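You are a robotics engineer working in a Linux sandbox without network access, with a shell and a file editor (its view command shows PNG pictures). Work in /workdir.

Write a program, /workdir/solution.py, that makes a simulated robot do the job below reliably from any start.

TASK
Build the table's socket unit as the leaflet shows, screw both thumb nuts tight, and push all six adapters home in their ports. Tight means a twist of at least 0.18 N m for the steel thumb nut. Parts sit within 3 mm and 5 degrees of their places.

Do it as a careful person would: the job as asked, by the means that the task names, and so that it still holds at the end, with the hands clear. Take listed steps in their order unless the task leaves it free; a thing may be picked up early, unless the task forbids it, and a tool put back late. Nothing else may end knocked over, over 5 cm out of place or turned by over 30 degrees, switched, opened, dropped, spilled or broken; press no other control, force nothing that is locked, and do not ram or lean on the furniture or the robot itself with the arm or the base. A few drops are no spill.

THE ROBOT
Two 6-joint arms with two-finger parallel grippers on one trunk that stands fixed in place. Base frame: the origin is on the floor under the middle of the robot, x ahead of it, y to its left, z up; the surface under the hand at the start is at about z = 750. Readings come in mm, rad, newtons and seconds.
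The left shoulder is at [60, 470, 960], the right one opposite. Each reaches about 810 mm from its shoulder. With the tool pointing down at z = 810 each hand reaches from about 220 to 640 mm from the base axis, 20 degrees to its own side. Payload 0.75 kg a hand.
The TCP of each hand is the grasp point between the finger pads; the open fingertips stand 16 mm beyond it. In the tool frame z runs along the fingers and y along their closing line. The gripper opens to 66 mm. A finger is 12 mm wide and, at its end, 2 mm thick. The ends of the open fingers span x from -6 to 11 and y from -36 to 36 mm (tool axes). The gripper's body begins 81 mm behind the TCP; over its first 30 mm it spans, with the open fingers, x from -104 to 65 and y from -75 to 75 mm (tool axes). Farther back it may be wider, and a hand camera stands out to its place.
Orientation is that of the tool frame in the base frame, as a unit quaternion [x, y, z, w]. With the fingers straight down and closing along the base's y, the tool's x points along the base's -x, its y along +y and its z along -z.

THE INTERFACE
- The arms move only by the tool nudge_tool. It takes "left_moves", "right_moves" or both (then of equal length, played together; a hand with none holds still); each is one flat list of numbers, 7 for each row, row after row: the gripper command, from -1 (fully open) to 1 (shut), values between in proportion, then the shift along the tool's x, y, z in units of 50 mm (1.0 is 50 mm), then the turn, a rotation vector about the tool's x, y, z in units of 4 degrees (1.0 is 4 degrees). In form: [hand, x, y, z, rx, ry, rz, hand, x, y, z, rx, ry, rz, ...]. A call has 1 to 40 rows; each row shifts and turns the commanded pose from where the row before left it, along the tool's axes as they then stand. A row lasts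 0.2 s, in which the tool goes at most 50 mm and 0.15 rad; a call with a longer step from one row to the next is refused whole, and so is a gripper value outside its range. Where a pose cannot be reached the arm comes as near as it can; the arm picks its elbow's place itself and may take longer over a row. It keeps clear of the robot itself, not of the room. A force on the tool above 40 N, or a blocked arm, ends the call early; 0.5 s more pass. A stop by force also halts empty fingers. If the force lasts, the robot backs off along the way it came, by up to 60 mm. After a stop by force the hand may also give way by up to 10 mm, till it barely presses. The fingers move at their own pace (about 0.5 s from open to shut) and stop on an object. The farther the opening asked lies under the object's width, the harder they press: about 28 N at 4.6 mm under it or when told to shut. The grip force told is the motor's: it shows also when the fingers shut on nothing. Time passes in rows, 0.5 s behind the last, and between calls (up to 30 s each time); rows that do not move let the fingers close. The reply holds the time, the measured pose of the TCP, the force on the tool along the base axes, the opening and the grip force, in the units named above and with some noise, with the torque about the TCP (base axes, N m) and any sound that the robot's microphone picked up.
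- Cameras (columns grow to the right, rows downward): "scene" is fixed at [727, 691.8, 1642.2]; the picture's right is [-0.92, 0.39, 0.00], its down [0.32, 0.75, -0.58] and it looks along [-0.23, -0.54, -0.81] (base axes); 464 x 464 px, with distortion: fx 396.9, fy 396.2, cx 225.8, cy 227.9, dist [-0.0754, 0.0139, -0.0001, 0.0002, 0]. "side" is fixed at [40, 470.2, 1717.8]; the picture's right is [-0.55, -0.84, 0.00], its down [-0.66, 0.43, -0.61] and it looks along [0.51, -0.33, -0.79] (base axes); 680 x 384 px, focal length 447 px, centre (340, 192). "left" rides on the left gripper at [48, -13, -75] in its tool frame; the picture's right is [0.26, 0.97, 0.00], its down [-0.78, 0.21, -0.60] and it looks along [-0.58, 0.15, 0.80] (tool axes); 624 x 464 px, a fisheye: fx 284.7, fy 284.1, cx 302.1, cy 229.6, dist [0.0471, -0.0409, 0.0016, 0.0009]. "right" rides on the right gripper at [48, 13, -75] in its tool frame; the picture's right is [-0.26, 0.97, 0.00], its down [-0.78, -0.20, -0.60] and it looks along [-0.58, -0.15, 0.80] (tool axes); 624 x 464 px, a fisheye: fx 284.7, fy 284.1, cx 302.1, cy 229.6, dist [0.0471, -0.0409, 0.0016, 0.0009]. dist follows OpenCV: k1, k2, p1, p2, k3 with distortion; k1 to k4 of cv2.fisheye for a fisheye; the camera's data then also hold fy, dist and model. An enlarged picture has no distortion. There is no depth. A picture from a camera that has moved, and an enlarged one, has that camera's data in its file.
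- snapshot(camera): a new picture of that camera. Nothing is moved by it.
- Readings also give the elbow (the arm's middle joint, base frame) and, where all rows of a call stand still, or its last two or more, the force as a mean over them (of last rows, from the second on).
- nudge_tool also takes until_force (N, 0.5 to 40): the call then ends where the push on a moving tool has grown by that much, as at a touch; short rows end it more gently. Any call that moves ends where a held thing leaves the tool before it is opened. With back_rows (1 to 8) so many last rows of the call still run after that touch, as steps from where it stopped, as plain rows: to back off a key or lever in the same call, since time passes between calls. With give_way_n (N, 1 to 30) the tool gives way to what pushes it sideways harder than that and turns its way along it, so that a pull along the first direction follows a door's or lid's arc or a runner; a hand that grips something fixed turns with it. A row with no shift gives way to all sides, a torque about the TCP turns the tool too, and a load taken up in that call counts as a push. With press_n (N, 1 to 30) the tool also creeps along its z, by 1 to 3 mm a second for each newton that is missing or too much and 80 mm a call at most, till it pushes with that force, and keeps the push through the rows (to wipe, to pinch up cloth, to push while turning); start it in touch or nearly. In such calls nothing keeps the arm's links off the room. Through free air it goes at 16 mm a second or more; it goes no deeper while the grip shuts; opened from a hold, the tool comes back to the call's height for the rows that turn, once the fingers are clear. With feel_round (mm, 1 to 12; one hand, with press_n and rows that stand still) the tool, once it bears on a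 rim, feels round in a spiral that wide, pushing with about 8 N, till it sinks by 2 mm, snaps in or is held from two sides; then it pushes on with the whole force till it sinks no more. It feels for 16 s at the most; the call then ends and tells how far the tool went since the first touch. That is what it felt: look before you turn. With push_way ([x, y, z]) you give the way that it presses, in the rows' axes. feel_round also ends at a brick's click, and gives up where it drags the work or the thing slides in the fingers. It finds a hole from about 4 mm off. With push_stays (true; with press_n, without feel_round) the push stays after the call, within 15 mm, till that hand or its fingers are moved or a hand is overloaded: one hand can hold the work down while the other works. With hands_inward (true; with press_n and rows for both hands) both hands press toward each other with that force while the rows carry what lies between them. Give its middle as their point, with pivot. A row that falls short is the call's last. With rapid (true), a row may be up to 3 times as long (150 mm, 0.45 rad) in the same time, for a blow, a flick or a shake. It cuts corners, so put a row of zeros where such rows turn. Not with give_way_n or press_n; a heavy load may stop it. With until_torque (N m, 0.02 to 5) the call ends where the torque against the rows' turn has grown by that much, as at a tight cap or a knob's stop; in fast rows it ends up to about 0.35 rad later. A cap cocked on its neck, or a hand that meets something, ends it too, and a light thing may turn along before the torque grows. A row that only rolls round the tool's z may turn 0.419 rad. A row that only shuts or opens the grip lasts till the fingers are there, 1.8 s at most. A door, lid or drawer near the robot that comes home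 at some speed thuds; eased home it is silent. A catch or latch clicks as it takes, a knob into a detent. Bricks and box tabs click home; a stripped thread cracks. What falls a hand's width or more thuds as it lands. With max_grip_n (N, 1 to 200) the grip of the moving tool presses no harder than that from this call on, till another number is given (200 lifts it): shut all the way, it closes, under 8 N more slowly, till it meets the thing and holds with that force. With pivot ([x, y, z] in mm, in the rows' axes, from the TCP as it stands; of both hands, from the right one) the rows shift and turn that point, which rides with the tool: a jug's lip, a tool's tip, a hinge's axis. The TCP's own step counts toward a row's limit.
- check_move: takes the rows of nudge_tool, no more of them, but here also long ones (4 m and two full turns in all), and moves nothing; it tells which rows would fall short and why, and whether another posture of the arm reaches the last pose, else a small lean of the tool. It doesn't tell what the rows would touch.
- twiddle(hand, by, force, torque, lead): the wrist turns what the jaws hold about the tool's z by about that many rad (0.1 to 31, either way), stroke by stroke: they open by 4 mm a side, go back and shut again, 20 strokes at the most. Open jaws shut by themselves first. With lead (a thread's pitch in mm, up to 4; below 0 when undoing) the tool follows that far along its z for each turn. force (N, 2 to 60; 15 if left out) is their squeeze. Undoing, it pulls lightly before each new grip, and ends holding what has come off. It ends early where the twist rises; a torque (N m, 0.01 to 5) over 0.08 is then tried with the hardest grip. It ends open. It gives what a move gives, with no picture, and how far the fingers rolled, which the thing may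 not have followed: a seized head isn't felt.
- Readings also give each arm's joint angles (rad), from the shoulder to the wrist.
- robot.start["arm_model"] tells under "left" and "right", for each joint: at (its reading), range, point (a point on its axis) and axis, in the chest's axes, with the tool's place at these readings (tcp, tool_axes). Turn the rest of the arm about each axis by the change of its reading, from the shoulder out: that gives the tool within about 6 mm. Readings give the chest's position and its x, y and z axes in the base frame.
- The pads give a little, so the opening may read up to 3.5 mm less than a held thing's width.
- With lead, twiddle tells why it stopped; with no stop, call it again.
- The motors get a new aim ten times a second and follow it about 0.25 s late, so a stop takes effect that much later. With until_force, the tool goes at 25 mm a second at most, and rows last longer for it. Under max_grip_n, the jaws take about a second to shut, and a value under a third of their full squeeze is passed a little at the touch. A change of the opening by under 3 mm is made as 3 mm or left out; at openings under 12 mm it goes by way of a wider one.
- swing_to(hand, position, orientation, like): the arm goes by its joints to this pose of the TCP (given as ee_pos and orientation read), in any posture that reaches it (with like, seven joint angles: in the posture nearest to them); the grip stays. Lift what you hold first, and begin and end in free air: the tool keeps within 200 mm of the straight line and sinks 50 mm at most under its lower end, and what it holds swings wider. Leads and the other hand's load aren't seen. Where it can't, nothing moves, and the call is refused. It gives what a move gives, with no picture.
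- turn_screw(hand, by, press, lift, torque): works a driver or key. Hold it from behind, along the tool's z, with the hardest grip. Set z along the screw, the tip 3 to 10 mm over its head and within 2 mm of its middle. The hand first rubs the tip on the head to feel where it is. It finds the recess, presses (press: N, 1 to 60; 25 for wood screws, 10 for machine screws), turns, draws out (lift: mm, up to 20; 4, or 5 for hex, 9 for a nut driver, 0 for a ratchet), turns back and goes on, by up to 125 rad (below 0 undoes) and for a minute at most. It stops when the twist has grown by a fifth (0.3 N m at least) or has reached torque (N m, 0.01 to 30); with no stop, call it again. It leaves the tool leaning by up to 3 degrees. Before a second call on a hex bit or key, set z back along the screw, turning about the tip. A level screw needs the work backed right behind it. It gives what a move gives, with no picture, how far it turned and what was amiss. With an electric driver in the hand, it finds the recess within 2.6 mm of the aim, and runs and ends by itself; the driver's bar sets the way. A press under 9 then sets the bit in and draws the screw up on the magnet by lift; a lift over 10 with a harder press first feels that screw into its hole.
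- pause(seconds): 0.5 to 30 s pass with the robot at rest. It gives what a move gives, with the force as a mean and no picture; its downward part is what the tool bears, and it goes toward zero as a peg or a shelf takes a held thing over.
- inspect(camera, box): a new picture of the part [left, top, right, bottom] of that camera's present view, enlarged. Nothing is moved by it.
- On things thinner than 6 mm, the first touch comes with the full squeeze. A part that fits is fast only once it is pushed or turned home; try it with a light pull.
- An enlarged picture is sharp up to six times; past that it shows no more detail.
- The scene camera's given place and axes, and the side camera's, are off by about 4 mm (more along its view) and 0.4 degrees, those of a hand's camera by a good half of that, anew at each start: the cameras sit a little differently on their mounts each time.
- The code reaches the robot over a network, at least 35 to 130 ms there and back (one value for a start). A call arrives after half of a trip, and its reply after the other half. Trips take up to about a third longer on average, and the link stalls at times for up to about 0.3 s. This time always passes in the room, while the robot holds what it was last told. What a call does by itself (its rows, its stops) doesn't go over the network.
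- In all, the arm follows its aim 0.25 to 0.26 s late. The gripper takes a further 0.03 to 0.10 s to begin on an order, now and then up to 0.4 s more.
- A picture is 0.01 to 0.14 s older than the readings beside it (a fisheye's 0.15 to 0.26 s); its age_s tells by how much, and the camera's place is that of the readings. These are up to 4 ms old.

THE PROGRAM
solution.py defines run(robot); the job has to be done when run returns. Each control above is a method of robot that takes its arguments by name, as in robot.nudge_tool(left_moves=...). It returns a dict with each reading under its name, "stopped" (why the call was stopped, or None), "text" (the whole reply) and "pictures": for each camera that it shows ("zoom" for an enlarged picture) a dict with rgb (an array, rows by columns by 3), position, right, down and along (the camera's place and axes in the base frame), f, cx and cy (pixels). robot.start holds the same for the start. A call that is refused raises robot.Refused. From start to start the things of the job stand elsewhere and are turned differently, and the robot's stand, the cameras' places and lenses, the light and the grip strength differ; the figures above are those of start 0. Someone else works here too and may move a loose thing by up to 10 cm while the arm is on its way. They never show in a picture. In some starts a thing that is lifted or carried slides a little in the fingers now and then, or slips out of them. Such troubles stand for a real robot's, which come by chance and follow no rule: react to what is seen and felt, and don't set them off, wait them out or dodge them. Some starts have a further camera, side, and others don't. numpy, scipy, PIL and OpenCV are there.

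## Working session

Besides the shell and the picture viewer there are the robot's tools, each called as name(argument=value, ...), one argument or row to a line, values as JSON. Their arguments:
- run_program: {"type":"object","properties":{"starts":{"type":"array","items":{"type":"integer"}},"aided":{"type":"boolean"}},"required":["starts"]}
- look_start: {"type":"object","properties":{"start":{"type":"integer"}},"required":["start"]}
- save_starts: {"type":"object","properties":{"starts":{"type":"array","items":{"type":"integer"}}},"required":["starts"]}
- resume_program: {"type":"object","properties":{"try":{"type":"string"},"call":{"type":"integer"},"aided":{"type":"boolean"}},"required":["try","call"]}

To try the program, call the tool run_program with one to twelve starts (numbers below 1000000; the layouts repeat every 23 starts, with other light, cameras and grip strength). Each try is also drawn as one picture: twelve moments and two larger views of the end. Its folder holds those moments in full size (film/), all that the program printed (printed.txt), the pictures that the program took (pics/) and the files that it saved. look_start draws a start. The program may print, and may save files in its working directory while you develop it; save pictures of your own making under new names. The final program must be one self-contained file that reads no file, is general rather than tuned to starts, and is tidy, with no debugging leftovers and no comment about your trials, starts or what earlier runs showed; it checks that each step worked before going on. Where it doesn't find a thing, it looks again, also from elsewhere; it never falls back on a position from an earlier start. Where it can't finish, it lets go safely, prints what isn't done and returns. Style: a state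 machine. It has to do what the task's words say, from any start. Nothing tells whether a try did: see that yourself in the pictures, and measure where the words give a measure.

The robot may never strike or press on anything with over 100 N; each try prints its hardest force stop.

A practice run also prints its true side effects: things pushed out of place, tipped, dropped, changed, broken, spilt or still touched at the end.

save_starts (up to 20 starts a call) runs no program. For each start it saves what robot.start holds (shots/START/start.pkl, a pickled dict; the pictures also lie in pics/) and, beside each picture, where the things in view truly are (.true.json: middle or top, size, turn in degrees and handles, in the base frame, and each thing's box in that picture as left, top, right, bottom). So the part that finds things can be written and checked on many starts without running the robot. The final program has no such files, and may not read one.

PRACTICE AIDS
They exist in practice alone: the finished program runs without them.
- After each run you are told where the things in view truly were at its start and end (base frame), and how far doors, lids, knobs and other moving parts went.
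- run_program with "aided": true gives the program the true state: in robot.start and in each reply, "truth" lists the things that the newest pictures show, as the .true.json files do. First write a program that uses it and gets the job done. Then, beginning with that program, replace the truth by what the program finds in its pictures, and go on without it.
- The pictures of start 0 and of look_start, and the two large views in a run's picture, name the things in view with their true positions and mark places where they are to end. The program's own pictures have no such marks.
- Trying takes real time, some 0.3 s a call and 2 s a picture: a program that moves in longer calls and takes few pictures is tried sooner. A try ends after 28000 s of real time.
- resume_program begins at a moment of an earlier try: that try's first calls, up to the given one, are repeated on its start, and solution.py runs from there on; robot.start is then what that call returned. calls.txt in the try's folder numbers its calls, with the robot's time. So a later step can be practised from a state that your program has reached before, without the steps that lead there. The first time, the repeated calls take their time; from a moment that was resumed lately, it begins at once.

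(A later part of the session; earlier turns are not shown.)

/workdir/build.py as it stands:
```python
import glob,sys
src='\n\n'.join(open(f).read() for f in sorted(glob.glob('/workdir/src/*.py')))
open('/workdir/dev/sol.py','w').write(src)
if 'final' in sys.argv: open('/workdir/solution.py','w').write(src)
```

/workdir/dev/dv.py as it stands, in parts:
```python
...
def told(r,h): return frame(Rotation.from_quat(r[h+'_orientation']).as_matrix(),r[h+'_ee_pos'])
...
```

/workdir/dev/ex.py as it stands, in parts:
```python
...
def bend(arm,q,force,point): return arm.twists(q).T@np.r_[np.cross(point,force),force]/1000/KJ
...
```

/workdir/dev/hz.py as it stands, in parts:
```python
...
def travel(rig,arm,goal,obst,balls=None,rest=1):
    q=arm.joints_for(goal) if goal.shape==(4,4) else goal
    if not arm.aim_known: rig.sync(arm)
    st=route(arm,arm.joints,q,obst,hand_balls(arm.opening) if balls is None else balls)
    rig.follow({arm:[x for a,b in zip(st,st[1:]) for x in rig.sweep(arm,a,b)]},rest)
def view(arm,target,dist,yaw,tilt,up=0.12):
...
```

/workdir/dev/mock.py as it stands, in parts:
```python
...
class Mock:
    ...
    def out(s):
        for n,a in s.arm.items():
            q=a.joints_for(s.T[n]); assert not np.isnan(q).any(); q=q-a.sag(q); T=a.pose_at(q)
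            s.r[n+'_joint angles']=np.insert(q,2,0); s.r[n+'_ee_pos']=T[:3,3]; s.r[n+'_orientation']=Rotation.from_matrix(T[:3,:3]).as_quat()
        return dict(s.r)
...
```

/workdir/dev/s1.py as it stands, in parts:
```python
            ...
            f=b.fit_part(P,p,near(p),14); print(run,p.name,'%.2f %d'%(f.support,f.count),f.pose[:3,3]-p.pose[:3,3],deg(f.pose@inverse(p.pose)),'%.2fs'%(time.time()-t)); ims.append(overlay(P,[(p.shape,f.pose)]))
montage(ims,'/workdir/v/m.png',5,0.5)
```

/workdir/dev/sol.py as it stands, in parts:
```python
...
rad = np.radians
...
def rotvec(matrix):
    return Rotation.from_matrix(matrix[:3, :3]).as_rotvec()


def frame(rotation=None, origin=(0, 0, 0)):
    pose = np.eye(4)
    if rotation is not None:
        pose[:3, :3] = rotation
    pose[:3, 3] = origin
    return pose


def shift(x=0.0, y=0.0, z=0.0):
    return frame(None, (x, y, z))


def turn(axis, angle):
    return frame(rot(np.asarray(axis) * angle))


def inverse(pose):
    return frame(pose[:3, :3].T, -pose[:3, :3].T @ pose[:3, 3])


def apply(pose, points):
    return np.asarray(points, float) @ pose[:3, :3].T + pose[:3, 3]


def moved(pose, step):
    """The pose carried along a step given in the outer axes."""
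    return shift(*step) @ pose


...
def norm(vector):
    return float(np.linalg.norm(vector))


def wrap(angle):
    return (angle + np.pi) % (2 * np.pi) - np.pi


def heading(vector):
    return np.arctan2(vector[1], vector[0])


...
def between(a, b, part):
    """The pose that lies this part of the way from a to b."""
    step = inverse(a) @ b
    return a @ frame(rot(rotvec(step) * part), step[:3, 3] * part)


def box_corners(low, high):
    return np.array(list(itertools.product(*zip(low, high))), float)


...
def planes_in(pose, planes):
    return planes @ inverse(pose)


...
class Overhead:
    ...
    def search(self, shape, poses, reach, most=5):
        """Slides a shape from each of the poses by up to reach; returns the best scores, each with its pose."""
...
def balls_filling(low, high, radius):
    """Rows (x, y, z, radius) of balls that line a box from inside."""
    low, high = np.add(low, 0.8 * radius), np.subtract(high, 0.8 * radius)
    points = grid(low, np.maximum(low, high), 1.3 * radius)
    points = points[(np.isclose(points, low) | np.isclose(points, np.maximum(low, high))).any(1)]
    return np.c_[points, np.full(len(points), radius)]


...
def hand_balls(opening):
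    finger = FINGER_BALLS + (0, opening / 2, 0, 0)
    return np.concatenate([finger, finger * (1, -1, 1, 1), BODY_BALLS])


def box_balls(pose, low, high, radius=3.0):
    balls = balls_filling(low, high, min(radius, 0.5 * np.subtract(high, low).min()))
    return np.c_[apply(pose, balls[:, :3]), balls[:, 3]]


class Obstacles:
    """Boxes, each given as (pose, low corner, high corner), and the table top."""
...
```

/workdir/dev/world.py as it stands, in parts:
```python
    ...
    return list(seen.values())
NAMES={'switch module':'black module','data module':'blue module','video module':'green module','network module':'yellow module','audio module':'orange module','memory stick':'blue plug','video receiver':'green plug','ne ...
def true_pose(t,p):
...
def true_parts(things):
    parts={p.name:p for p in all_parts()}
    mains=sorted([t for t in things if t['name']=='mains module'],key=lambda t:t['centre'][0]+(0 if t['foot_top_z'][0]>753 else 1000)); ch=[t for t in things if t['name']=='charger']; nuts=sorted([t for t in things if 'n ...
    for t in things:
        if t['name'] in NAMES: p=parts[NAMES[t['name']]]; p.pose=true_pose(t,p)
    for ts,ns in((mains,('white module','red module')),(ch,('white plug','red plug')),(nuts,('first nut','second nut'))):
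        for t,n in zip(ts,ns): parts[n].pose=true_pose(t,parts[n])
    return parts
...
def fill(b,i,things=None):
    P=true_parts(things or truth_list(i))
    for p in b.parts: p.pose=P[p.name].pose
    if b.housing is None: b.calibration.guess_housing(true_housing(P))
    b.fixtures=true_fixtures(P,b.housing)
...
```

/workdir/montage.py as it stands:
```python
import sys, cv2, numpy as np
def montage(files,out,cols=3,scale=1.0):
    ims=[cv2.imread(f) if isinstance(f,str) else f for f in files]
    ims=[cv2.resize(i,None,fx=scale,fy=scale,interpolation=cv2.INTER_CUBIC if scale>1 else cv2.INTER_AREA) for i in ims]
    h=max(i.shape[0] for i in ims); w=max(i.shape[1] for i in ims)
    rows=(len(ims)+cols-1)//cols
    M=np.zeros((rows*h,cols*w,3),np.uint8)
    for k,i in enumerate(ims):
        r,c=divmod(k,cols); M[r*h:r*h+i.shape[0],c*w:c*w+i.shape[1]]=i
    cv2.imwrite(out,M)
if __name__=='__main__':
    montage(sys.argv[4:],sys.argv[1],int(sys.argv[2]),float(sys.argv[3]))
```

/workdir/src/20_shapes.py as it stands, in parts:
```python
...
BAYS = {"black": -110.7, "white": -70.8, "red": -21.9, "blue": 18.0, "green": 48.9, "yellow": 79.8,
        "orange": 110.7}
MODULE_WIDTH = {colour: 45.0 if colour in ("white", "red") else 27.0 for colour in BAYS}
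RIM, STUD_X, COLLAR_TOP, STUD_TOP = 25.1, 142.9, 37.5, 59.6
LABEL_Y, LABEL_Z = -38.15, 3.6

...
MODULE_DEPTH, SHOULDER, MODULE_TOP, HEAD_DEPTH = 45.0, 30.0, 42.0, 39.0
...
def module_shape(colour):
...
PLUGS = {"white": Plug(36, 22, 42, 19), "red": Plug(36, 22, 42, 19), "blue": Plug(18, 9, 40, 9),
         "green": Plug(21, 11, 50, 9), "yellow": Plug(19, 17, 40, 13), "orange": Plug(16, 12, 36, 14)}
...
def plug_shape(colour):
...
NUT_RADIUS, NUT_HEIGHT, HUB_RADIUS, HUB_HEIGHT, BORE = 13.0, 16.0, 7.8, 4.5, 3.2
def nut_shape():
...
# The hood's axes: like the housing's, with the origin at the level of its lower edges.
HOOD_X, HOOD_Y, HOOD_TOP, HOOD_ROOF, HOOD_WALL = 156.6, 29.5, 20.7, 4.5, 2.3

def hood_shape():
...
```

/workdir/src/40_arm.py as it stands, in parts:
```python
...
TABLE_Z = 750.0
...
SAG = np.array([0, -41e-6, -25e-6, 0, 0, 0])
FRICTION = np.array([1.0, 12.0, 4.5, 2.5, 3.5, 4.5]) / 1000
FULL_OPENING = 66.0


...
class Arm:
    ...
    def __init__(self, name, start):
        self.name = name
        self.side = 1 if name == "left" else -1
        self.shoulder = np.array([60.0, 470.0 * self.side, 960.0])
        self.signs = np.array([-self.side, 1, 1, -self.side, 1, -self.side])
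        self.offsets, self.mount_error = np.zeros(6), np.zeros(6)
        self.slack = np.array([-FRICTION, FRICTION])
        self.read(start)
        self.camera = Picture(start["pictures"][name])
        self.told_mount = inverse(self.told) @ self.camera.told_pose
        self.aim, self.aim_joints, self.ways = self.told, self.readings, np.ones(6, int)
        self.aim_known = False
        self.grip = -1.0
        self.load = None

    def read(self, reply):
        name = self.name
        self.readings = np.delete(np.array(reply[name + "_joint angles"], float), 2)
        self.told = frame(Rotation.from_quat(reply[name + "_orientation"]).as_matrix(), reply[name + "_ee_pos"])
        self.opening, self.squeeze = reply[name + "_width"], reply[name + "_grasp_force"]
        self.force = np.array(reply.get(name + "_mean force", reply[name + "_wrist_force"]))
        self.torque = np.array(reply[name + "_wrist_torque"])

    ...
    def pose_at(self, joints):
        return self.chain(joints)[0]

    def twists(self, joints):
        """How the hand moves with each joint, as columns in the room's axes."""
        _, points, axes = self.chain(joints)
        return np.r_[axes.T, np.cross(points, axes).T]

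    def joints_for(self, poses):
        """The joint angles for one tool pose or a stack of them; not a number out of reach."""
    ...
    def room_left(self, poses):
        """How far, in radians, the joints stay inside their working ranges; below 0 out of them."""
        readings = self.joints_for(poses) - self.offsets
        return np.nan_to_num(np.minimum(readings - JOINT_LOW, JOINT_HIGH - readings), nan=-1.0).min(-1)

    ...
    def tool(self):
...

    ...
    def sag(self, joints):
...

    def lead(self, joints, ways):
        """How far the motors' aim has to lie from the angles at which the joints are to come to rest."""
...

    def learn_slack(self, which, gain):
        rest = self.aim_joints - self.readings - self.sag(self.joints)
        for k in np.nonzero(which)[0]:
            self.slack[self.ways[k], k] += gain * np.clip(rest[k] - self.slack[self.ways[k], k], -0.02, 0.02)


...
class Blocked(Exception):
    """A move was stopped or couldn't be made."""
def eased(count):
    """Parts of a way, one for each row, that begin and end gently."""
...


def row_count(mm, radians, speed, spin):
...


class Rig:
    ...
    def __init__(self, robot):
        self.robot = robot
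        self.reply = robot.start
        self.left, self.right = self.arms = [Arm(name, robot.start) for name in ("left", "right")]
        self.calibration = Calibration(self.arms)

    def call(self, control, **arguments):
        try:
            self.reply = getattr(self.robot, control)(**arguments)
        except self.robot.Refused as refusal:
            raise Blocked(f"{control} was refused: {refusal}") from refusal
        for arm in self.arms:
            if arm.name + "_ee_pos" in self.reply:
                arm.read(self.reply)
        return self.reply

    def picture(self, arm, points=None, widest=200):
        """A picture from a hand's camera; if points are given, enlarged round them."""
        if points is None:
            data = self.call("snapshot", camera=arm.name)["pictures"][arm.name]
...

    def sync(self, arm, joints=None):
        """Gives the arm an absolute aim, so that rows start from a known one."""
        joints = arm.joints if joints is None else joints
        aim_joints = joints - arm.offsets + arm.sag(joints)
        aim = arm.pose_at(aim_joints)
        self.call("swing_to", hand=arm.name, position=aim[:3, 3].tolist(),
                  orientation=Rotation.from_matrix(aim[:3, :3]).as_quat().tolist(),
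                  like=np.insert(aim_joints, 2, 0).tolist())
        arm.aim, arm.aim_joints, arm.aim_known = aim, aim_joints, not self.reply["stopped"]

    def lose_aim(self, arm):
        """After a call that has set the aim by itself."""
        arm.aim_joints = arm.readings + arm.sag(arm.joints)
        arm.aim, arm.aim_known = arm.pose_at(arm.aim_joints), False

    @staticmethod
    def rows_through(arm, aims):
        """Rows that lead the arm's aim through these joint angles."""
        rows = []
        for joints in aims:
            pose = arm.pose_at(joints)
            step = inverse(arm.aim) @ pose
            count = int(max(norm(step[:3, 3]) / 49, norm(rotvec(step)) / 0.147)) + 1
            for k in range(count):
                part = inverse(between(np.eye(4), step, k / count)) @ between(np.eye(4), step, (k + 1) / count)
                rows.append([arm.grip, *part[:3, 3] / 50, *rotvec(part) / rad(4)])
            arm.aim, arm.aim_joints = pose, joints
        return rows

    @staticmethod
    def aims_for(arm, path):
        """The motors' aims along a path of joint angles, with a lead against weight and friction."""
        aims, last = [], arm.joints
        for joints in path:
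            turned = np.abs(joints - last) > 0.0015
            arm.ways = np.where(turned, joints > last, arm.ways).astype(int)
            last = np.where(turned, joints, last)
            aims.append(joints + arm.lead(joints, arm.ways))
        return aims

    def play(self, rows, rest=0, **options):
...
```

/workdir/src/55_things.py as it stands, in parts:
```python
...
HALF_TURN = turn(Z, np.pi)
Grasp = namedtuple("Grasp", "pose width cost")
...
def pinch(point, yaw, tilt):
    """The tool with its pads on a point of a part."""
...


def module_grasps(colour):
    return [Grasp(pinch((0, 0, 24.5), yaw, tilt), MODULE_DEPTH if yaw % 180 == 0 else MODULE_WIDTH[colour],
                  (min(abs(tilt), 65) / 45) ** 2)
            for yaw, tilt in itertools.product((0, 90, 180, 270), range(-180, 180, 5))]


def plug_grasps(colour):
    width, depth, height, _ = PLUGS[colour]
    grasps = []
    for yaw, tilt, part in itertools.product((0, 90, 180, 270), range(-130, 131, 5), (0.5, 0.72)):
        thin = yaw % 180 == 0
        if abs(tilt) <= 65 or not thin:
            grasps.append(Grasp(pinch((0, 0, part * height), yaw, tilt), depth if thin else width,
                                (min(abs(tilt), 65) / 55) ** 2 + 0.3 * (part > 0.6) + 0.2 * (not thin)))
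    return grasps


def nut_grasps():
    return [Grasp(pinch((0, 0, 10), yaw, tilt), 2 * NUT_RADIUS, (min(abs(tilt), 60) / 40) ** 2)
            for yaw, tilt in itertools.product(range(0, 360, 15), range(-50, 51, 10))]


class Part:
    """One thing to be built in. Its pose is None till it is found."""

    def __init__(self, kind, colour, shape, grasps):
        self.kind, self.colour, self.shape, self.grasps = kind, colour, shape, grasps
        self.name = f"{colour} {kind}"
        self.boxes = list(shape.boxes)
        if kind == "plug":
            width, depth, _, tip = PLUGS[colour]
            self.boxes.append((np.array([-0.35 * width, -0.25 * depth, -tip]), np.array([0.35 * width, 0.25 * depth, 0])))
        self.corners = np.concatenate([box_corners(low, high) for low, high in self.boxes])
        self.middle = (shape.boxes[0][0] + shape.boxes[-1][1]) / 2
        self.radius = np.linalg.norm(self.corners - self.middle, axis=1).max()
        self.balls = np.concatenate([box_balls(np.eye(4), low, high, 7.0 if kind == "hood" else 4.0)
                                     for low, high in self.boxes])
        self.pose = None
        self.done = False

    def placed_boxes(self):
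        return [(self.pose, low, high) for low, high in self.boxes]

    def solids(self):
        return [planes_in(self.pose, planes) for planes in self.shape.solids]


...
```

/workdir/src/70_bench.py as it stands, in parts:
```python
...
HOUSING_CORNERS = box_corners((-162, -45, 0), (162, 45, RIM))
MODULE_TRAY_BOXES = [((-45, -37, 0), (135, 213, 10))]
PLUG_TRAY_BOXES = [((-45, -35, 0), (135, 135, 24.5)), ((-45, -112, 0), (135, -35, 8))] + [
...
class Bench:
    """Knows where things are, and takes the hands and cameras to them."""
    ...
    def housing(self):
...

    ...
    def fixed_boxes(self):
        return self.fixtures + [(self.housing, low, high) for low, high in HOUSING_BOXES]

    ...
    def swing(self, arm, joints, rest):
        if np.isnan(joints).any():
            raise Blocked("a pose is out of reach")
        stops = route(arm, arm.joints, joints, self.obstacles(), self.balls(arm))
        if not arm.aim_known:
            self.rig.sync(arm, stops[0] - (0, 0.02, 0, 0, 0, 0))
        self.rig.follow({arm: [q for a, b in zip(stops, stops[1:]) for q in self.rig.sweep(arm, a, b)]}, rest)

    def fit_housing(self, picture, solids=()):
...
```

```bash
cd /workdir && python3 - <<'E'
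import re
p='src/40_arm.py'; s=open(p).read()
s=s.replace('''FRICTION = np.array([1.0, 12.0, 4.5, 2.5, 3.5, 4.5]) / 1000
''','''FRICTION = np.array([1.0, 12.0, 4.5, 2.5, 3.5, 4.5]) / 1000
STIFFNESS = np.array([80.0, 260.0, 260.0, 70.0, 100.0, 30.0]) * 1000
''')
s=s.replace('''        self.grip = -1.0
        self.load = None
''','''        self.grip = -1.0
        self.load = self.load_in_view = None
''')
s=s.replace('''        self.readings = np.delete(np.array(reply[name + "_joint angles"], float), 2)
        self.told = frame(Rotation.from_quat(reply[name + "_orientation"]).as_matrix(), reply[name + "_ee_pos"])
''','''        self.told = frame(Rotation.from_quat(reply[name + "_orientation"]).as_matrix(), reply[name + "_ee_pos"])
        coarse = np.delete(np.array(reply[name + "_joint angles"], float), 2)
        self.readings = coarse + np.clip(np.nan_to_num(self.joints_for(self.told) - coarse), -0.001, 0.001)
''')
s=s.replace('''    def learn_slack(self, which, gain):
        rest = self.aim_joints - self.readings - self.sag(self.joints)
        for k in np.nonzero(which)[0]:
            self.slack[self.ways[k], k] += gain * np.clip(rest[k] - self.slack[self.ways[k], k], -0.02, 0.02)
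''','''    def bend(self, joints, force, point):
        """How much farther the aim has to lie for the hand to push with a force at a point of the room."""
        return self.twists(joints).T @ np.r_[np.cross(point, force), force] / STIFFNESS

    def learn_slack(self, which):
        miss = np.clip(self.aim_joints - self.joints - self.lead(self.joints, self.ways), -0.02, 0.02) * which
        self.slack += 0.25 * miss
        self.slack[self.ways, np.arange(6)] += 0.3 * miss

    def set_grip(self, opening):
        """Sets the opening for the rows to come; an opening of 0 grips."""
        self.grip = float(np.clip(1 - 2 * opening / FULL_OPENING, -1, 1))
''')
s=s.replace('''        self.reply = robot.start
''','''        self.reply = robot.start
        self.sounds = []
''')
s=s.replace('''            if arm.name + "_ee_pos" in self.reply:
                arm.read(self.reply)
''','''            if arm.name + "_ee_pos" in self.reply:
                arm.read(self.reply)
            if arm.name + " hand out of reach" in self.reply["text"]:
                arm.aim_known = False
        if self.reply.get("heard"):
            self.sounds.append(str(self.reply["heard"]))
''')
i=s.index('    def sync(self, arm')
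s=s[:i]+'''    def sync(self, arm, joints=None):
        """Gives the arm an absolute aim, so that rows start from a known one. Without joints it rests where it is."""
        joints = arm.joints if joints is None else joints
        aim_joints = joints - arm.offsets + arm.sag(joints) + arm.slack.mean(0)
        aim = arm.pose_at(aim_joints)
        self.call("swing_to", hand=arm.name, position=aim[:3, 3].tolist(),
                  orientation=Rotation.from_matrix(aim[:3, :3]).as_quat().tolist(),
                  like=np.insert(aim_joints, 2, 0).tolist())
        arm.aim, arm.aim_joints, arm.aim_known = aim, aim_joints, not self.reply["stopped"]

    @staticmethod
    def rows_through(arm, aims):
        """Rows that lead the arm's aim through these joint angles."""
        rows = []
        for joints in aims:
            pose = arm.pose_at(joints)
            step = inverse(arm.aim) @ pose
            count = int(max(norm(step[:3, 3]) / 49, norm(rotvec(step)) / 0.147)) + 1
            for k in range(count):
                part = inverse(between(np.eye(4), step, k / count)) @ between(np.eye(4), step, (k + 1) / count)
                rows.append([arm.grip, *part[:3, 3] / 50, *rotvec(part) / rad(4)])
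            arm.aim, arm.aim_joints = pose, joints
        return rows

    def play(self, arm, rows, rest=0, **options):
        """Plays rows, then some that stand still. Returns why they were stopped, if they were."""
        rows = rows + [[arm.grip] + [0.0] * 6] * rest
        for first in range(0, len(rows), 40):
            moves = {arm.name + "_moves": np.ravel(rows[first:first + 40]).tolist()}
            if self.call("nudge_tool", **moves, **options)["stopped"]:
                arm.aim_known = False
                break
        return self.reply["stopped"]

    def follow(self, arm, path, rest=0, free=True, push=0.0, **options):
        """Takes the arm along a path of joint angles, with a lead against weight and friction.

        free tells that it is to end in touch with nothing; push is a downward force to keep up."""
        if not arm.aim_known:
            self.sync(arm)
        aims, first = [], arm.joints
        last = first
        for joints in path:
            turned = np.abs(joints - last) > 0.0015
            arm.ways = np.where(turned, joints > last, arm.ways).astype(int)
            last = np.where(turned, joints, last)
            aims.append(joints + arm.lead(joints, arm.ways) + arm.bend(joints, -push * Z, arm.pose_at(joints)[:3, 3]))
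        stopped = self.play(arm, self.rows_through(arm, aims), rest, **options)
        if stopped and free:
            raise Blocked(stopped)
        if free and arm.aim_known:
            arm.learn_slack(np.abs(path[-1] - first) > 0.003)
        return stopped

    @staticmethod
    def line(arm, start, goal, speed=30.0, spin=0.1):
        """The joint angles along a straight way of the tool."""
        step = inverse(start) @ goal
        parts = eased(row_count(norm(step[:3, 3]), norm(rotvec(step)), speed, spin))
        path = arm.joints_for(np.array([between(start, goal, part) for part in parts]))
        if np.isnan(path).any() or np.abs(np.diff(np.r_[[arm.joints_for(start)], path], axis=0)).max() > 1.0:
            raise Blocked("a straight way is out of reach")
        return list(path)

    @staticmethod
    def sweep(arm, start, goal):
        """The joint angles along an even turn of all joints."""
        poses = [arm.pose_at(start + (goal - start) * part) for part in np.linspace(0, 1, 7)]
        steps = [inverse(a) @ b for a, b in zip(poses, poses[1:])]
        mm, radians = max(norm(step[:3, 3]) for step in steps), max(norm(rotvec(step)) for step in steps)
        return [start + (goal - start) * part for part in eased(row_count(6 * mm, 6 * radians, 46, 0.138))]

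    def glide(self, arm, goal, speed=30.0, rest=0, free=True):
        return self.follow(arm, self.line(arm, arm.tool, goal, speed), rest, free)

    def press(self, arm, goal, newtons, point, count=4):
        """Aims so that the tool, once it is in the goal, pushes straight down through a point of the room."""
        if not arm.aim_known:
            self.sync(arm)
        joints, lower = arm.joints_for(np.array([goal, moved(goal, -Z)]))
        if np.isnan(joints + lower).any():
            raise Blocked("a push is out of reach")
        arm.ways = np.where(np.abs(lower - joints) > 2e-4, lower > joints, arm.ways).astype(int)
        aim = joints + arm.lead(joints, arm.ways) + arm.bend(joints, -newtons * Z, point)
        aims = [arm.aim_joints + (aim - arm.aim_joints) * (k + 1) / count for k in range(count)]
        return self.play(arm, self.rows_through(arm, aims), 2)

    def feel(self, arm, newtons, radius):
        """Lowers the tool till it bears, and feels round for a way in."""
        self.play(arm, [], 2, press_n=newtons, feel_round=radius, push_way=(-arm.told[2, :3]).tolist())
        arm.aim_known = False

    def set_opening(self, arm, opening):
        arm.set_grip(opening)
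        self.play(arm, [], 1)
'''
open(p,'w').write(s)

p='src/55_things.py'; s=open(p).read()
i=s.index('def plug_grasps')
s=s[:i]+'''def plug_grasps(colour):
    width, depth, height, _ = PLUGS[colour]
    grasps = []
    for yaw, tilt, part in itertools.product((0, 90, 180, 270), range(-130, 131, 5), (0.5, 0.72)):
        thin, pose = yaw % 180 == 0, pinch((0, 0, part * height), yaw, tilt)
        cost = (min(abs(tilt), 65) / 55) ** 2 + 0.3 * (part > 0.6) + 0.2 * (not thin)
        if abs(tilt) <= 65 or not thin:
            grasps.append(Grasp(pose, depth if thin else width, cost))
        if not thin and part == 0.5 and abs(tilt) >= 30 and depth < 20:
            grasps.append(Grasp(shift(*(3.5 - 0.5 * depth + 6.5) * -np.sign(pose[1, 2]) * Y) @ pose, width, cost + 2))
    return grasps


def nut_grasps():
    return [Grasp(pinch((0, 0, 11), yaw, tilt), 2 * NUT_RADIUS, (min(abs(tilt), 60) / 40) ** 2)
            for yaw, tilt in itertools.product(range(0, 360, 15), (0, *range(-50, 51, 20), -130, -90, 90, 130))]


def hood_grasps():
    """Across both sides, or by one rim with a finger in a window."""
    rim, grasps = HOOD_Y - HOOD_RIM / 2, []
    for yaw, tilt in itertools.product((0, 180), range(-55, 56, 5)):
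        grasps.append(Grasp(pinch((0, 0, 12), yaw, tilt), 2 * HOOD_Y, (tilt / 45) ** 2))
        for x, y in itertools.product((-22, -16, 16), (-rim, rim)):
            grasps.append(Grasp(pinch((x, y, 15), yaw, tilt), HOOD_RIM, 2 + (tilt / 45) ** 2 + (x / 20) ** 2))
    return grasps


def hood_pieces():
    """The hood's sides, rims and ribs, as boxes."""
    roof, inner = HOOD_TOP - HOOD_ROOF, HOOD_Y - HOOD_RIM
    edges = [-HOOD_X, *(x + side * (MODULE_WIDTH[colour] / 2 - 1) for colour, x in BAYS.items() for side in (-1, 1)), HOOD_X]
    pieces = [((left, -inner, roof), (right, inner, HOOD_TOP)) for left, right in zip(edges[::2], edges[1::2])]
    for near, far in ((-HOOD_Y, -inner), (inner, HOOD_Y)):
        pieces.append(((-HOOD_X, near, 0), (HOOD_X, far, HOOD_TOP)))
    return pieces


UPRIGHT, ON_FRONT, ON_BACK = np.eye(4), turn(X, np.pi / 2), turn(X, -np.pi / 2)
ON_LEFT, ON_RIGHT, UPSIDE_DOWN = turn(Y, np.pi / 2), turn(Y, -np.pi / 2), turn(X, np.pi)


class Part:
    """One thing to be built in. Its pose is None till it is found; its seats are given in the housing's axes."""

    def __init__(self, kind, colour, shape, grasps, seats):
        self.kind, self.colour, self.shape, self.grasps, self.seats = kind, colour, shape, grasps, seats
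        self.name = f"{colour} {kind}"
        self.boxes = list(shape.boxes)
        if kind == "plug":
            width, depth, _, tip = PLUGS[colour]
            self.boxes.append((np.array([-0.35 * width, -0.2 * depth, -tip]), np.array([0.35 * width, 0.2 * depth, 0])))
        self.pieces = hood_pieces() if kind == "hood" else [] if kind == "nut" else self.boxes
        self.corners = np.concatenate([box_corners(low, high) for low, high in self.boxes])
        self.middle = (shape.boxes[0][0] + shape.boxes[-1][1]) / 2
        self.radius = np.linalg.norm(self.corners - self.middle, axis=1).max()
        self.balls = np.concatenate([box_balls(np.eye(4), low, high, 7.0 if kind == "hood" else 4.0)
                                     for low, high in self.boxes])
        self.pose = None
        self.done = False

    def placed_boxes(self):
        return [(self.pose, low, high) for low, high in self.boxes]

    def solids(self):
        return [planes_in(self.pose, planes) for planes in self.shape.solids]

    def resting(self, face, x, y, yaw, level=TABLE_Z):
        """The part's pose as it lies on one of its faces with its middle over a point."""
        pose = turn(Z, yaw) @ face @ shift(*-self.middle)
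        return moved(pose, (x, y, level - apply(pose, self.corners)[:, 2].min()))

    def turned(self, pose, axis, angle):
        """The pose turned about the part's middle, round an axis of the room."""
        middle = apply(pose, self.middle)
        return shift(*middle) @ turn(axis, angle) @ shift(*-middle) @ pose


def all_parts():
    """The parts in the leaflet's order."""
    def either_way(x, z):
        return [shift(x, 0, z), shift(x, 0, z) @ HALF_TURN]

    def any_way(x, z):
        return [shift(x, 0, z) @ turn(Z, rad(yaw)) for yaw in range(0, 360, 30)]

    return ([Part("module", colour, module_shape(colour), module_grasps(colour), either_way(x, BAY_FLOOR))
             for colour, x in BAYS.items()]
            + [Part("hood", "grey", hood_shape(), hood_grasps(), [shift(z=ROOF_TOP - HOOD_TOP)])]
            + [Part("nut", place, nut_shape(), nut_grasps(), any_way(x, ROOF_TOP))
               for place, x in (("right", STUD_X), ("left", -STUD_X))]
            + [Part("plug", colour, plug_shape(colour), plug_grasps(colour), either_way(BAYS[colour], BAY_FLOOR + MODULE_TOP))
               for colour in PLUGS])
'''
open(p,'w').write(s)
p='src/20_shapes.py'; s=open(p).read()
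s=s.replace('''RIM, STUD_X, COLLAR_TOP, STUD_TOP = 25.1, 142.9, 37.5, 59.6
''','''BAY_FLOOR, RIM, STUD_X, COLLAR_TOP, ROOF_TOP, STUD_TOP = 8.0, 25.1, 142.9, 37.5, 42.5, 59.6
''').replace("HOOD_X, HOOD_Y, HOOD_TOP, HOOD_ROOF, HOOD_WALL = 156.6, 29.5, 20.7, 4.5, 2.3","HOOD_X, HOOD_Y, HOOD_TOP, HOOD_ROOF, HOOD_RIM = 156.6, 29.5, 20.7, 4.5, 9.0")
open(p,'w').write(s)
E
cat > src/60_plan.py <<'E'
# ---------------------------------------------------------------- planning how a part gets to its place

HOVER, LIFT = 50.0, 45.0
Step = namedtuple("Step", "arm grasp source goal last")
Step.__doc__ = """One carry: the arm and its grasp, the part's pose once the fingers have shut on it,
its pose afterwards, and whether that is its final place."""


def ways_in_and_out(tools):
    """For each tool pose: itself, backed off along the fingers, and lifted."""
    backed = [tools @ shift(z=-distance) for distance in (0, 12, 28, HOVER)]
    lifted = [shift(z=height) @ tools for height in (15, LIFT)]
    return np.stack(backed + lifted, 1)


def finger_room(obstacles, own, tool, width, plays):
    """The best play for each finger beside a part, and the gap that the hand then has on its way."""
    poses = ways_in_and_out(tool[None])[0]
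    lifted = obstacles.gaps(poses[4:], hand_balls(width), 12).min()
    best = (-np.inf, plays[0])
    for play in plays:
        if play > best[0]:
            balls = hand_balls(min(width + 2 * play, FULL_OPENING))
            gap = min(obstacles.gaps(poses[:4], balls, 12).min(), own.gaps(poses[:3], balls, 12).min())
            best = max(best, (min(gap, play, lifted), play))
    return best[1], best[0]


def own_obstacle(part, pose):
    return Obstacles([(pose, low, high) for low, high in part.pieces], table=False)


class Stance:
    """What each grasp costs an arm on a part in one pose. Gaps are worked out when they are asked for."""

    def __init__(self, arm, grasps, pose, obstacles, own, plays=(11.0, 7.0, 4.0), extra=0.0):
        self.arm, self.grasps, self.pose, self.obstacles, self.own, self.plays = arm, grasps, pose, obstacles, own, plays
        self.tools = pose @ np.array([grasp.pose for grasp in grasps])
        slope = np.degrees(np.arccos(np.clip(-self.tools[:, 2, 2], -1, 1)))
        room = np.full(len(grasps), -1.0)
        room[slope < 66] = arm.room_left(ways_in_and_out(self.tools[slope < 66])).min(1)
        self.costs = np.where(room > 0, extra + 1.5 * np.exp(-np.abs(room) / 0.1) + (slope / 60) ** 4, np.inf)
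        self.checked = ~np.isfinite(self.costs)

    def check(self, index):
        """Adds the cost of a tight gap; tells whether that had been done before."""
        if self.checked[index]:
            return True
        _, gap = finger_room(self.obstacles, self.own, self.tools[index], self.grasps[index].width, self.plays)
        self.costs[index] += 6 * np.exp(-gap / 1.5) if gap > 0.6 else np.inf
        self.checked[index] = True
        return False


def twisted_poses(part):
    """Poses into which shutting fingers can turn a part, each with its cost."""
    if part.kind == "nut":
        return [(part.pose, 0.0)]
    if part.kind == "hood":
        rims = [shift(0, side * (HOOD_Y - HOOD_RIM / 2), HOOD_TOP - 3) for side in (-1, 1)]
        return [(part.pose, 0.0)] + [
            (part.pose @ rim @ turn(X, -np.sign(rim[1, 3]) * rad(angle)) @ inverse(rim), (angle / 20) ** 2)
            for rim in rims for angle in (10, 18, 25, 32)]
    return [(part.turned(part.pose, Z, rad(angle)), (angle / 14) ** 2) for angle in (0, -9, 9, -18, 18, -27, 27)]


def plan_carries(part, arms, goals, spots, obstacles, held=None, most=3):
    """The cheapest chain of carries from where the part lies to one of the goals, by way of the spots.

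    If the part is in a hand already, held is that arm with its grasp."""
    grasps = part.grasps + ([held[1]] if held else [])
    own = np.array([grasp.cost for grasp in grasps])

    def place(pose, true_pose, **options):
        return [Stance(arm, grasps, pose, obstacles, own_obstacle(part, true_pose), **options) for arm in arms]

    def table(places):
        return np.array([[stance.costs for stance in stances] for stances in places], np.float32).reshape(len(places), -1)

    if held:
        starts = [place(np.eye(4), np.eye(4))]
        for stance in starts[0]:
            stance.costs[:], stance.checked[:] = np.inf, True
        starts[0][arms.index(held[0])].costs[-1] = 0
    else:
        starts = [place(pose, part.pose, extra=cost) for pose, cost in twisted_poses(part)]
    ends = [place(goal, goal, plays=(3.0,)) for goal in goals]
    stops, best = [], (np.inf, None)
    for count in range(1, most + 1):
        if best[0] < 4.0 * count + 2.0 or (count > 1 and not spots):
            break
        if count == 2:
            stops = [place(spot, spot) for spot in spots]
        layers = [starts] + [stops] * (count - 1) + [ends]
        while True:
            total, trail = np.zeros(len(starts)), []
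            for k in range(count):
                picked = total[:, None] + table(layers[k])
                weights = np.tile(own, len(arms)) * (1.0 if k == count - 1 else 0.3) + 4.0
                sums = picked.min(0) + weights + table(layers[k + 1])
                total = sums.min(1)
                trail.append((sums.argmin(1), picked.argmin(0)))
            if not total.min() < best[0]:
                break
            index, steps, sure = int(total.argmin()), [], True
            for k in reversed(range(count)):
                choice = trail[k][0][index]
                side, number = divmod(int(choice), len(grasps))
                target = layers[k + 1][index][side]
                index = trail[k][1][choice]
                source = layers[k][index][side]
                sure &= source.check(number) & target.check(number)
                steps.insert(0, Step(arms[side], grasps[number], source.pose, target.pose, k == count - 1))
            if sure:
                best = (total.min(), steps)
                break
    return best[1]
E
python3 - <<'E'
p='/workdir/src/70_bench.py'; s=open(p).read()
s=s.replace('''MODULE_TRAY_BOXES =''','''TRUNK = (np.eye(4), (-300, -330, TABLE_Z), (125, 330, 1300))
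MODULE_TRAY_BOXES =''')
s=s.replace("return self.fixtures + [(self.housing","return self.fixtures + [TRUNK] + [(self.housing")
s=s.replace('''        if not arm.aim_known:
            self.rig.sync(arm, stops[0] - (0, 0.02, 0, 0, 0, 0))
        self.rig.follow({arm: [q for a, b in zip(stops, stops[1:]) for q in self.rig.sweep(arm, a, b)]}, rest)
''','''        self.rig.follow(arm, [q for a, b in zip(stops, stops[1:]) for q in self.rig.sweep(arm, a, b)], rest)

    def spots(self, part):
        """Poses in which a part can be laid down on the bare table, to be taken anew."""
        obstacles, hood = self.obstacles(part), part.kind == "hood"
        places = np.array([shift(x, y, TABLE_Z + 8) for x in range(270, 421, 25) for y in range(-300, 301, 25)])
        reach = balls_filling((-45, -175, -8), (45, 175, 8), 8) if hood else np.array([(0, 0, 0, part.radius + 12)])
        obstacles.table = False
        gaps = obstacles.gaps(places, reach, 30)
        wishes = [(330, 90), (330, -90)] if hood else [(310, 0), (310, 90), (310, -90), (310, 220), (310, -220)]
        costs = [np.linalg.norm(places[:, :2, 3] - wish, axis=1) - 4 * gaps + 1e4 * (gaps < 0) for wish in wishes]
        points = {tuple(places[cost.argmin(), :2, 3]) for cost in costs if cost.min() < 5e3}
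        faces = [ON_FRONT, ON_BACK] if part.kind == "plug" else [UPRIGHT]
        if part.kind == "module" and part.pose is not None and part.pose[2, 2] < -0.5:
            faces += [ON_LEFT, ON_RIGHT]
        yaws = (-90, 90) if hood else (0,) if part.kind == "nut" else range(0, 360, 30)
        return [part.resting(face, x, y, rad(yaw)) for face in faces for x, y in sorted(points) for yaw in yaws]
''')
open(p,'w').write(s)
p='/workdir/dev/hz.py'; s=open(p).read()
s=s.replace("rig.follow({arm:[x for a,b in zip(st,st[1:]) for x in rig.sweep(arm,a,b)]},rest)","rig.follow(arm,[x for a,b in zip(st,st[1:]) for x in rig.sweep(arm,a,b)],rest)")
open(p,'w').write(s)
p='/workdir/dev/world.py'; s=open(p).read()
s=s.replace("('first nut','second nut')","('right nut','left nut')")
open(p,'w').write(s)
E
cat > dev/p1.py <<'E'
from world import *
from mock import Mock
def desc(st,p):
    T=st.goal@st.grasp.pose; S=st.source@st.grasp.pose; tw=np.degrees(norm(rotvec(inverse(p)@st.source)))
    return f"{st.arm.name[0]}{st.grasp.width:.0f} {np.degrees(np.arccos(-S[2,2].clip(-1,1))):.0f}{'H' if S[2,0]>0 else 'L'}"+(f"~{tw:.0f}" if tw>1 else '')+f">{np.degrees(np.arccos(-T[2,2].clip(-1,1))):.0f}{'H' if T[2,0]>0 else 'L'}"
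if __name__=='__main__':
  for i in map(int,sys.argv[1:]):
    b=Bench(Mock(i)); fill(b,i); out=[]; tm=0
    for p in b.parts:
        t=time.time(); up={'nut':8,'plug':0,'module':0,'hood':0}[p.kind]
        plan=plan_carries(p,b.arms,[b.housing@s@shift(z=up) for s in p.seats],b.spots(p),b.obstacles(p)); tm=max(tm,time.time()-t)
        out.append(p.colour[:3]+p.kind[0].upper()+' '+('|'.join(desc(s,q) for s,q in zip(plan,[p.pose]+[s.goal for s in plan])) if plan else 'NONE!!!')); p.pose=b.housing@p.seats[0]
    print(i,int(b.housing[1,3]),'%.1fs'%tm,'; '.join(out),flush=True)
E
python3 build.py && cd dev && time python3 p1.py 0 1 17
```

```text
0 50 3.9s blaM l45 0L>0L; whiM l45 0L>0L; redM l45 30L>30L|l45 5H>5H; bluM NONE!!!; greM NONE!!!; yelM NONE!!!; oraM NONE!!!; greH l9 27H~10>25H|l59 20H>20H; rigN r26 10H>10H; lefN r26 0L>0L|l26 0L>0L; whiP NONE!!!; redP r36 30L>30L|l36 30H>60L; bluP r9 40H>40H; greP r11 30H>30H; yelP r17 25H>25H; oraP r12 20H>20H
1 -100 3.5s blaM NONE!!!; whiM NONE!!!; redM l45 10L>10L|r45 5H>5H; bluM l27 15L>15L|r45 0L>0L; greM l27 50L~18>50L|r45 0L>0L; yelM l27 45L~9>45L|r45 0L>0L; oraM l27 15L>15L|r45 0L>0L; greH r9 27H~18>20H|r59 10H>10H; rigN r26 0L>0L; lefN r26 30H>30H; whiP r36 40H>50L; redP r36 30H~9>60L; bluP r9 10H>10H; greP r11 5H>5H; yelP r17 5H>5H; oraP r12 0L>0L
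17 0 4.0s blaM l45 0L>0L; whiM l45 5H>5H; redM NONE!!!; bluM NONE!!!; greM NONE!!!; yelM l27 25H>25H|r45 5H>5H; oraM l27 10L>10L|r45 0L>0L; greH l9 35H~18>30H|l59 30L>30L; rigN r26 0L>0L; lefN l26 30H>30H; whiP r36 30L~9>30L|l36 40H>50L; redP r36 30H>60L; bluP r9 25H>25H; greP r11 20H>20H; yelP r17 15H>15H; oraP r12 10H>10H
real	0m55.347s
user	0m56.427s
sys	0m0.174s
```

```bash
cd /workdir && sed -i 's/pinch((0, 0, 24.5), yaw, tilt)/pinch((0, 0, 25.5), yaw, tilt)/' src/55_things.py && sed -i "s/'module':0,'hood':0/'module':2.5,'hood':0/" dev/p1.py && python3 build.py && cd dev && (python3 p1.py 0 1 2 3 4 5 6 7 8 9 10 11 > /tmp/a.txt & python3 p1.py 12 13 14 15 16 17 18 19 20 21 22 > /tmp/b.txt; wait; cat /tmp/a.txt /tmp/b.txt | python3 -c "
import sys,re
for l in sys.stdin:
    h=l.split(' ',3); items=h[3].strip().split('; ')
    bad=[x for x in items if 'NONE' in x or x.count('|')>1 or re.search(r'(5[5-9]|6\d)[HL]',x) or re.search(r'~(2\d|3\d)',x)]
    print(*h[:3],'; '.join(bad))
")
```

```text
0 50 3.9s yelM l45 55L~9>55L|r45 25L>25L; whiP NONE!!!; redP r36 30L>30L|l36 30H>60L
1 -100 4.0s redP r36 30H~9>60L
2 100 8.0s lefN r26 40H>50L|r26 0L>0L|l26 0L>0L; redP l36 0L>0L|l36 30H>60L; bluP r18 55L>35H|l18 25H>65L
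3 0 4.8s greH l9 46L~32>35L|l59 30L>30L; whiP NONE!!!; redP r36 30H>60L
4 -100 8.6s greH r9 32H~25>20H|r59 25H>25H; redP r36 0L>0L|r36 30H>60L
5 0 5.5s redP r36 30H>60L
6 0 6.5s redP r36 25H~9>65L
7 0 5.1s redP r36 40H~27>40H|r36 30H>60L
8 0 9.2s whiP r36 25L>25L|l36 55L>35H; redP r36 0L>5H|l36 30H>60L
9 -100 2.9s whiP r36 44L~9>65H; redP r36 30H>60L
10 0 11.0s yelM NONE!!!; redP r36 43L~9>60H
11 0 3.5s greH l9 32H~25>20H|l59 30L>30L; whiP r36 35H~27>35H|l36 55L>35H; redP r36 41H>60L
12 100 8.3s redP r36 13L>0L|l36 30H>60L; bluP r18 55L>35H|l18 25H>65L
13 0 3.8s greH l9 43H~32>30H|l59 30L>30L; redP r36 30H>60L
14 100 14.8s yelM NONE!!!; oraM NONE!!!; whiP l36 25L~9>65H; redP r36 10L>10L|l36 30H>60L; bluP r18 55L>35H|l18 25H>65L; greP r21 55L>35H|l21 30H>60L; yelP r19 55L>35H|l19 30H>60L
15 -50 3.7s redP r36 30H>60L
16 0 9.2s whiP NONE!!!; redP NONE!!!
17 0 4.0s redP r36 30H>60L
18 0 8.2s whiP NONE!!!; redP r36 30H>60L
19 0 2.6s whiP NONE!!!; redP l36 25L>65H
20 -50 3.7s yelM NONE!!!
21 0 6.1s redP NONE!!!
22 0 9.4s redP r36 25H~9>65L
```

```bash
cd /workdir/dev && cat > p2.py <<'E'
from world import *
from mock import Mock
for i,name in [(10,'yellow module'),(14,'yellow module'),(14,'orange module'),(20,'yellow module'),(0,'white plug'),(3,'white plug'),(16,'white plug'),(16,'red plug'),(18,'white plug'),(19,'white plug'),(21,'red plug')]:
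    b=Bench(Mock(i)); fill(b,i); p=[x for x in b.parts if x.name==name][0]
    for q in b.parts[:b.parts.index(p)]: q.pose=b.housing@q.seats[0]
    c=apply(p.pose,p.middle); a=min(b.arms,key=lambda a:norm(c-a.shoulder)); r=c-a.shoulder
    ax=p.pose[:3,2] if p.kind=='plug' else p.pose[:3,0]
    ob=b.obstacles(p); out=[]
    for pose,cost in twisted_poses(p):
        s=Stance(a,p.grasps,pose,ob,own_obstacle(p,p.pose)); n=np.isfinite(s.costs).sum()
        g=[finger_room(ob,s.own,s.tools[k],p.grasps[k].width,s.plays)[1] for k in np.nonzero(np.isfinite(s.costs))[0]]
        out.append((int(n),round(float(max(g,default=-99)),1)))
    print(i,name,c.round(),'dist %.0f'%norm(r[:2]),'off %.0f'%np.degrees(wrap(heading(ax)-heading(r))),'up',ax[2].round(2),out)
E
python3 p2.py; python3 - <<'E'
from world import *
ims=[]
from montage import montage
for i in (10,14,20,16,21,19):
    im=cv2.imread(glob.glob(f'/workdir/shots/{i}/pics/*scene.png')[0]); im=cv2.resize(im[60:440,20:400],None,fx=1.3,fy=1.3); cv2.putText(im,str(i),(5,24),0,0.8,(0,255,255),2); ims.append(im)
montage(ims,'/workdir/v/m.png',3,1.0)
E
```

```text
10 yellow module [773. 281. 771.] dist 738 off 100 up 0.0 [(0, -99.0), (0, -99.0), (0, -99.0), (0, -99.0), (0, -99.0), (0, -99.0), (0, -99.0)]
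14 yellow module [625. 523. 771.] dist 567 off 90 up 0.0 [(42, 11.0), (45, 9.0), (44, 9.0), (58, 8.0), (56, 7.0), (62, 6.0), (62, 6.0)]
14 orange module [648. 406. 776.] dist 592 off -84 up 0.0 [(21, 11.0), (15, 9.0), (36, 9.0), (33, 8.0), (50, 7.0), (52, 6.0), (52, 6.0)]
20 yellow module [746. 210. 771.] dist 733 off 125 up 0.0 [(0, -99.0), (0, -99.0), (0, -99.0), (6, -4.9), (0, -99.0), (0, -99.0), (0, -99.0)]
0 white plug [ 690. -225.  761.] dist 676 off 87 up 0.0 [(0, -99.0), (0, -99.0), (0, -99.0), (0, -99.0), (0, -99.0), (0, -99.0), (0, -99.0)]
3 white plug [ 728. -292.  761.] dist 691 off 84 up 0.0 [(0, -99.0), (0, -99.0), (0, -99.0), (0, -99.0), (0, -99.0), (0, -99.0), (0, -99.0)]
16 white plug [ 477. -410.  761.] dist 421 off 168 up 0.0 [(29, -8.0), (58, -7.3), (24, -6.6), (81, -6.3), (24, -3.5), (85, -4.7), (34, -2.0)]
16 red plug [ 733. -286.  761.] dist 697 off 109 up 0.0 [(0, -99.0), (0, -99.0), (0, -99.0), (0, -99.0), (0, -99.0), (0, -99.0), (0, -99.0)]
18 white plug [ 500. -414.  761.] dist 443 off 172 up 0.0 [(26, -5.2), (38, -5.2), (23, -4.7), (74, -3.8), (28, -3.1), (86, -2.0), (42, -2.0)]
19 white plug [ 688. -279.  761.] dist 656 off 82 up 0.0 [(0, -99.0), (0, -99.0), (0, -99.0), (0, -99.0), (0, -99.0), (0, -99.0), (0, -99.0)]
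21 red plug [ 719. -359.  761.] dist 668 off -102 up 0.0 [(0, -99.0), (0, -99.0), (0, -99.0), (0, -99.0), (0, -99.0), (0, -99.0), (0, -99.0)]
```

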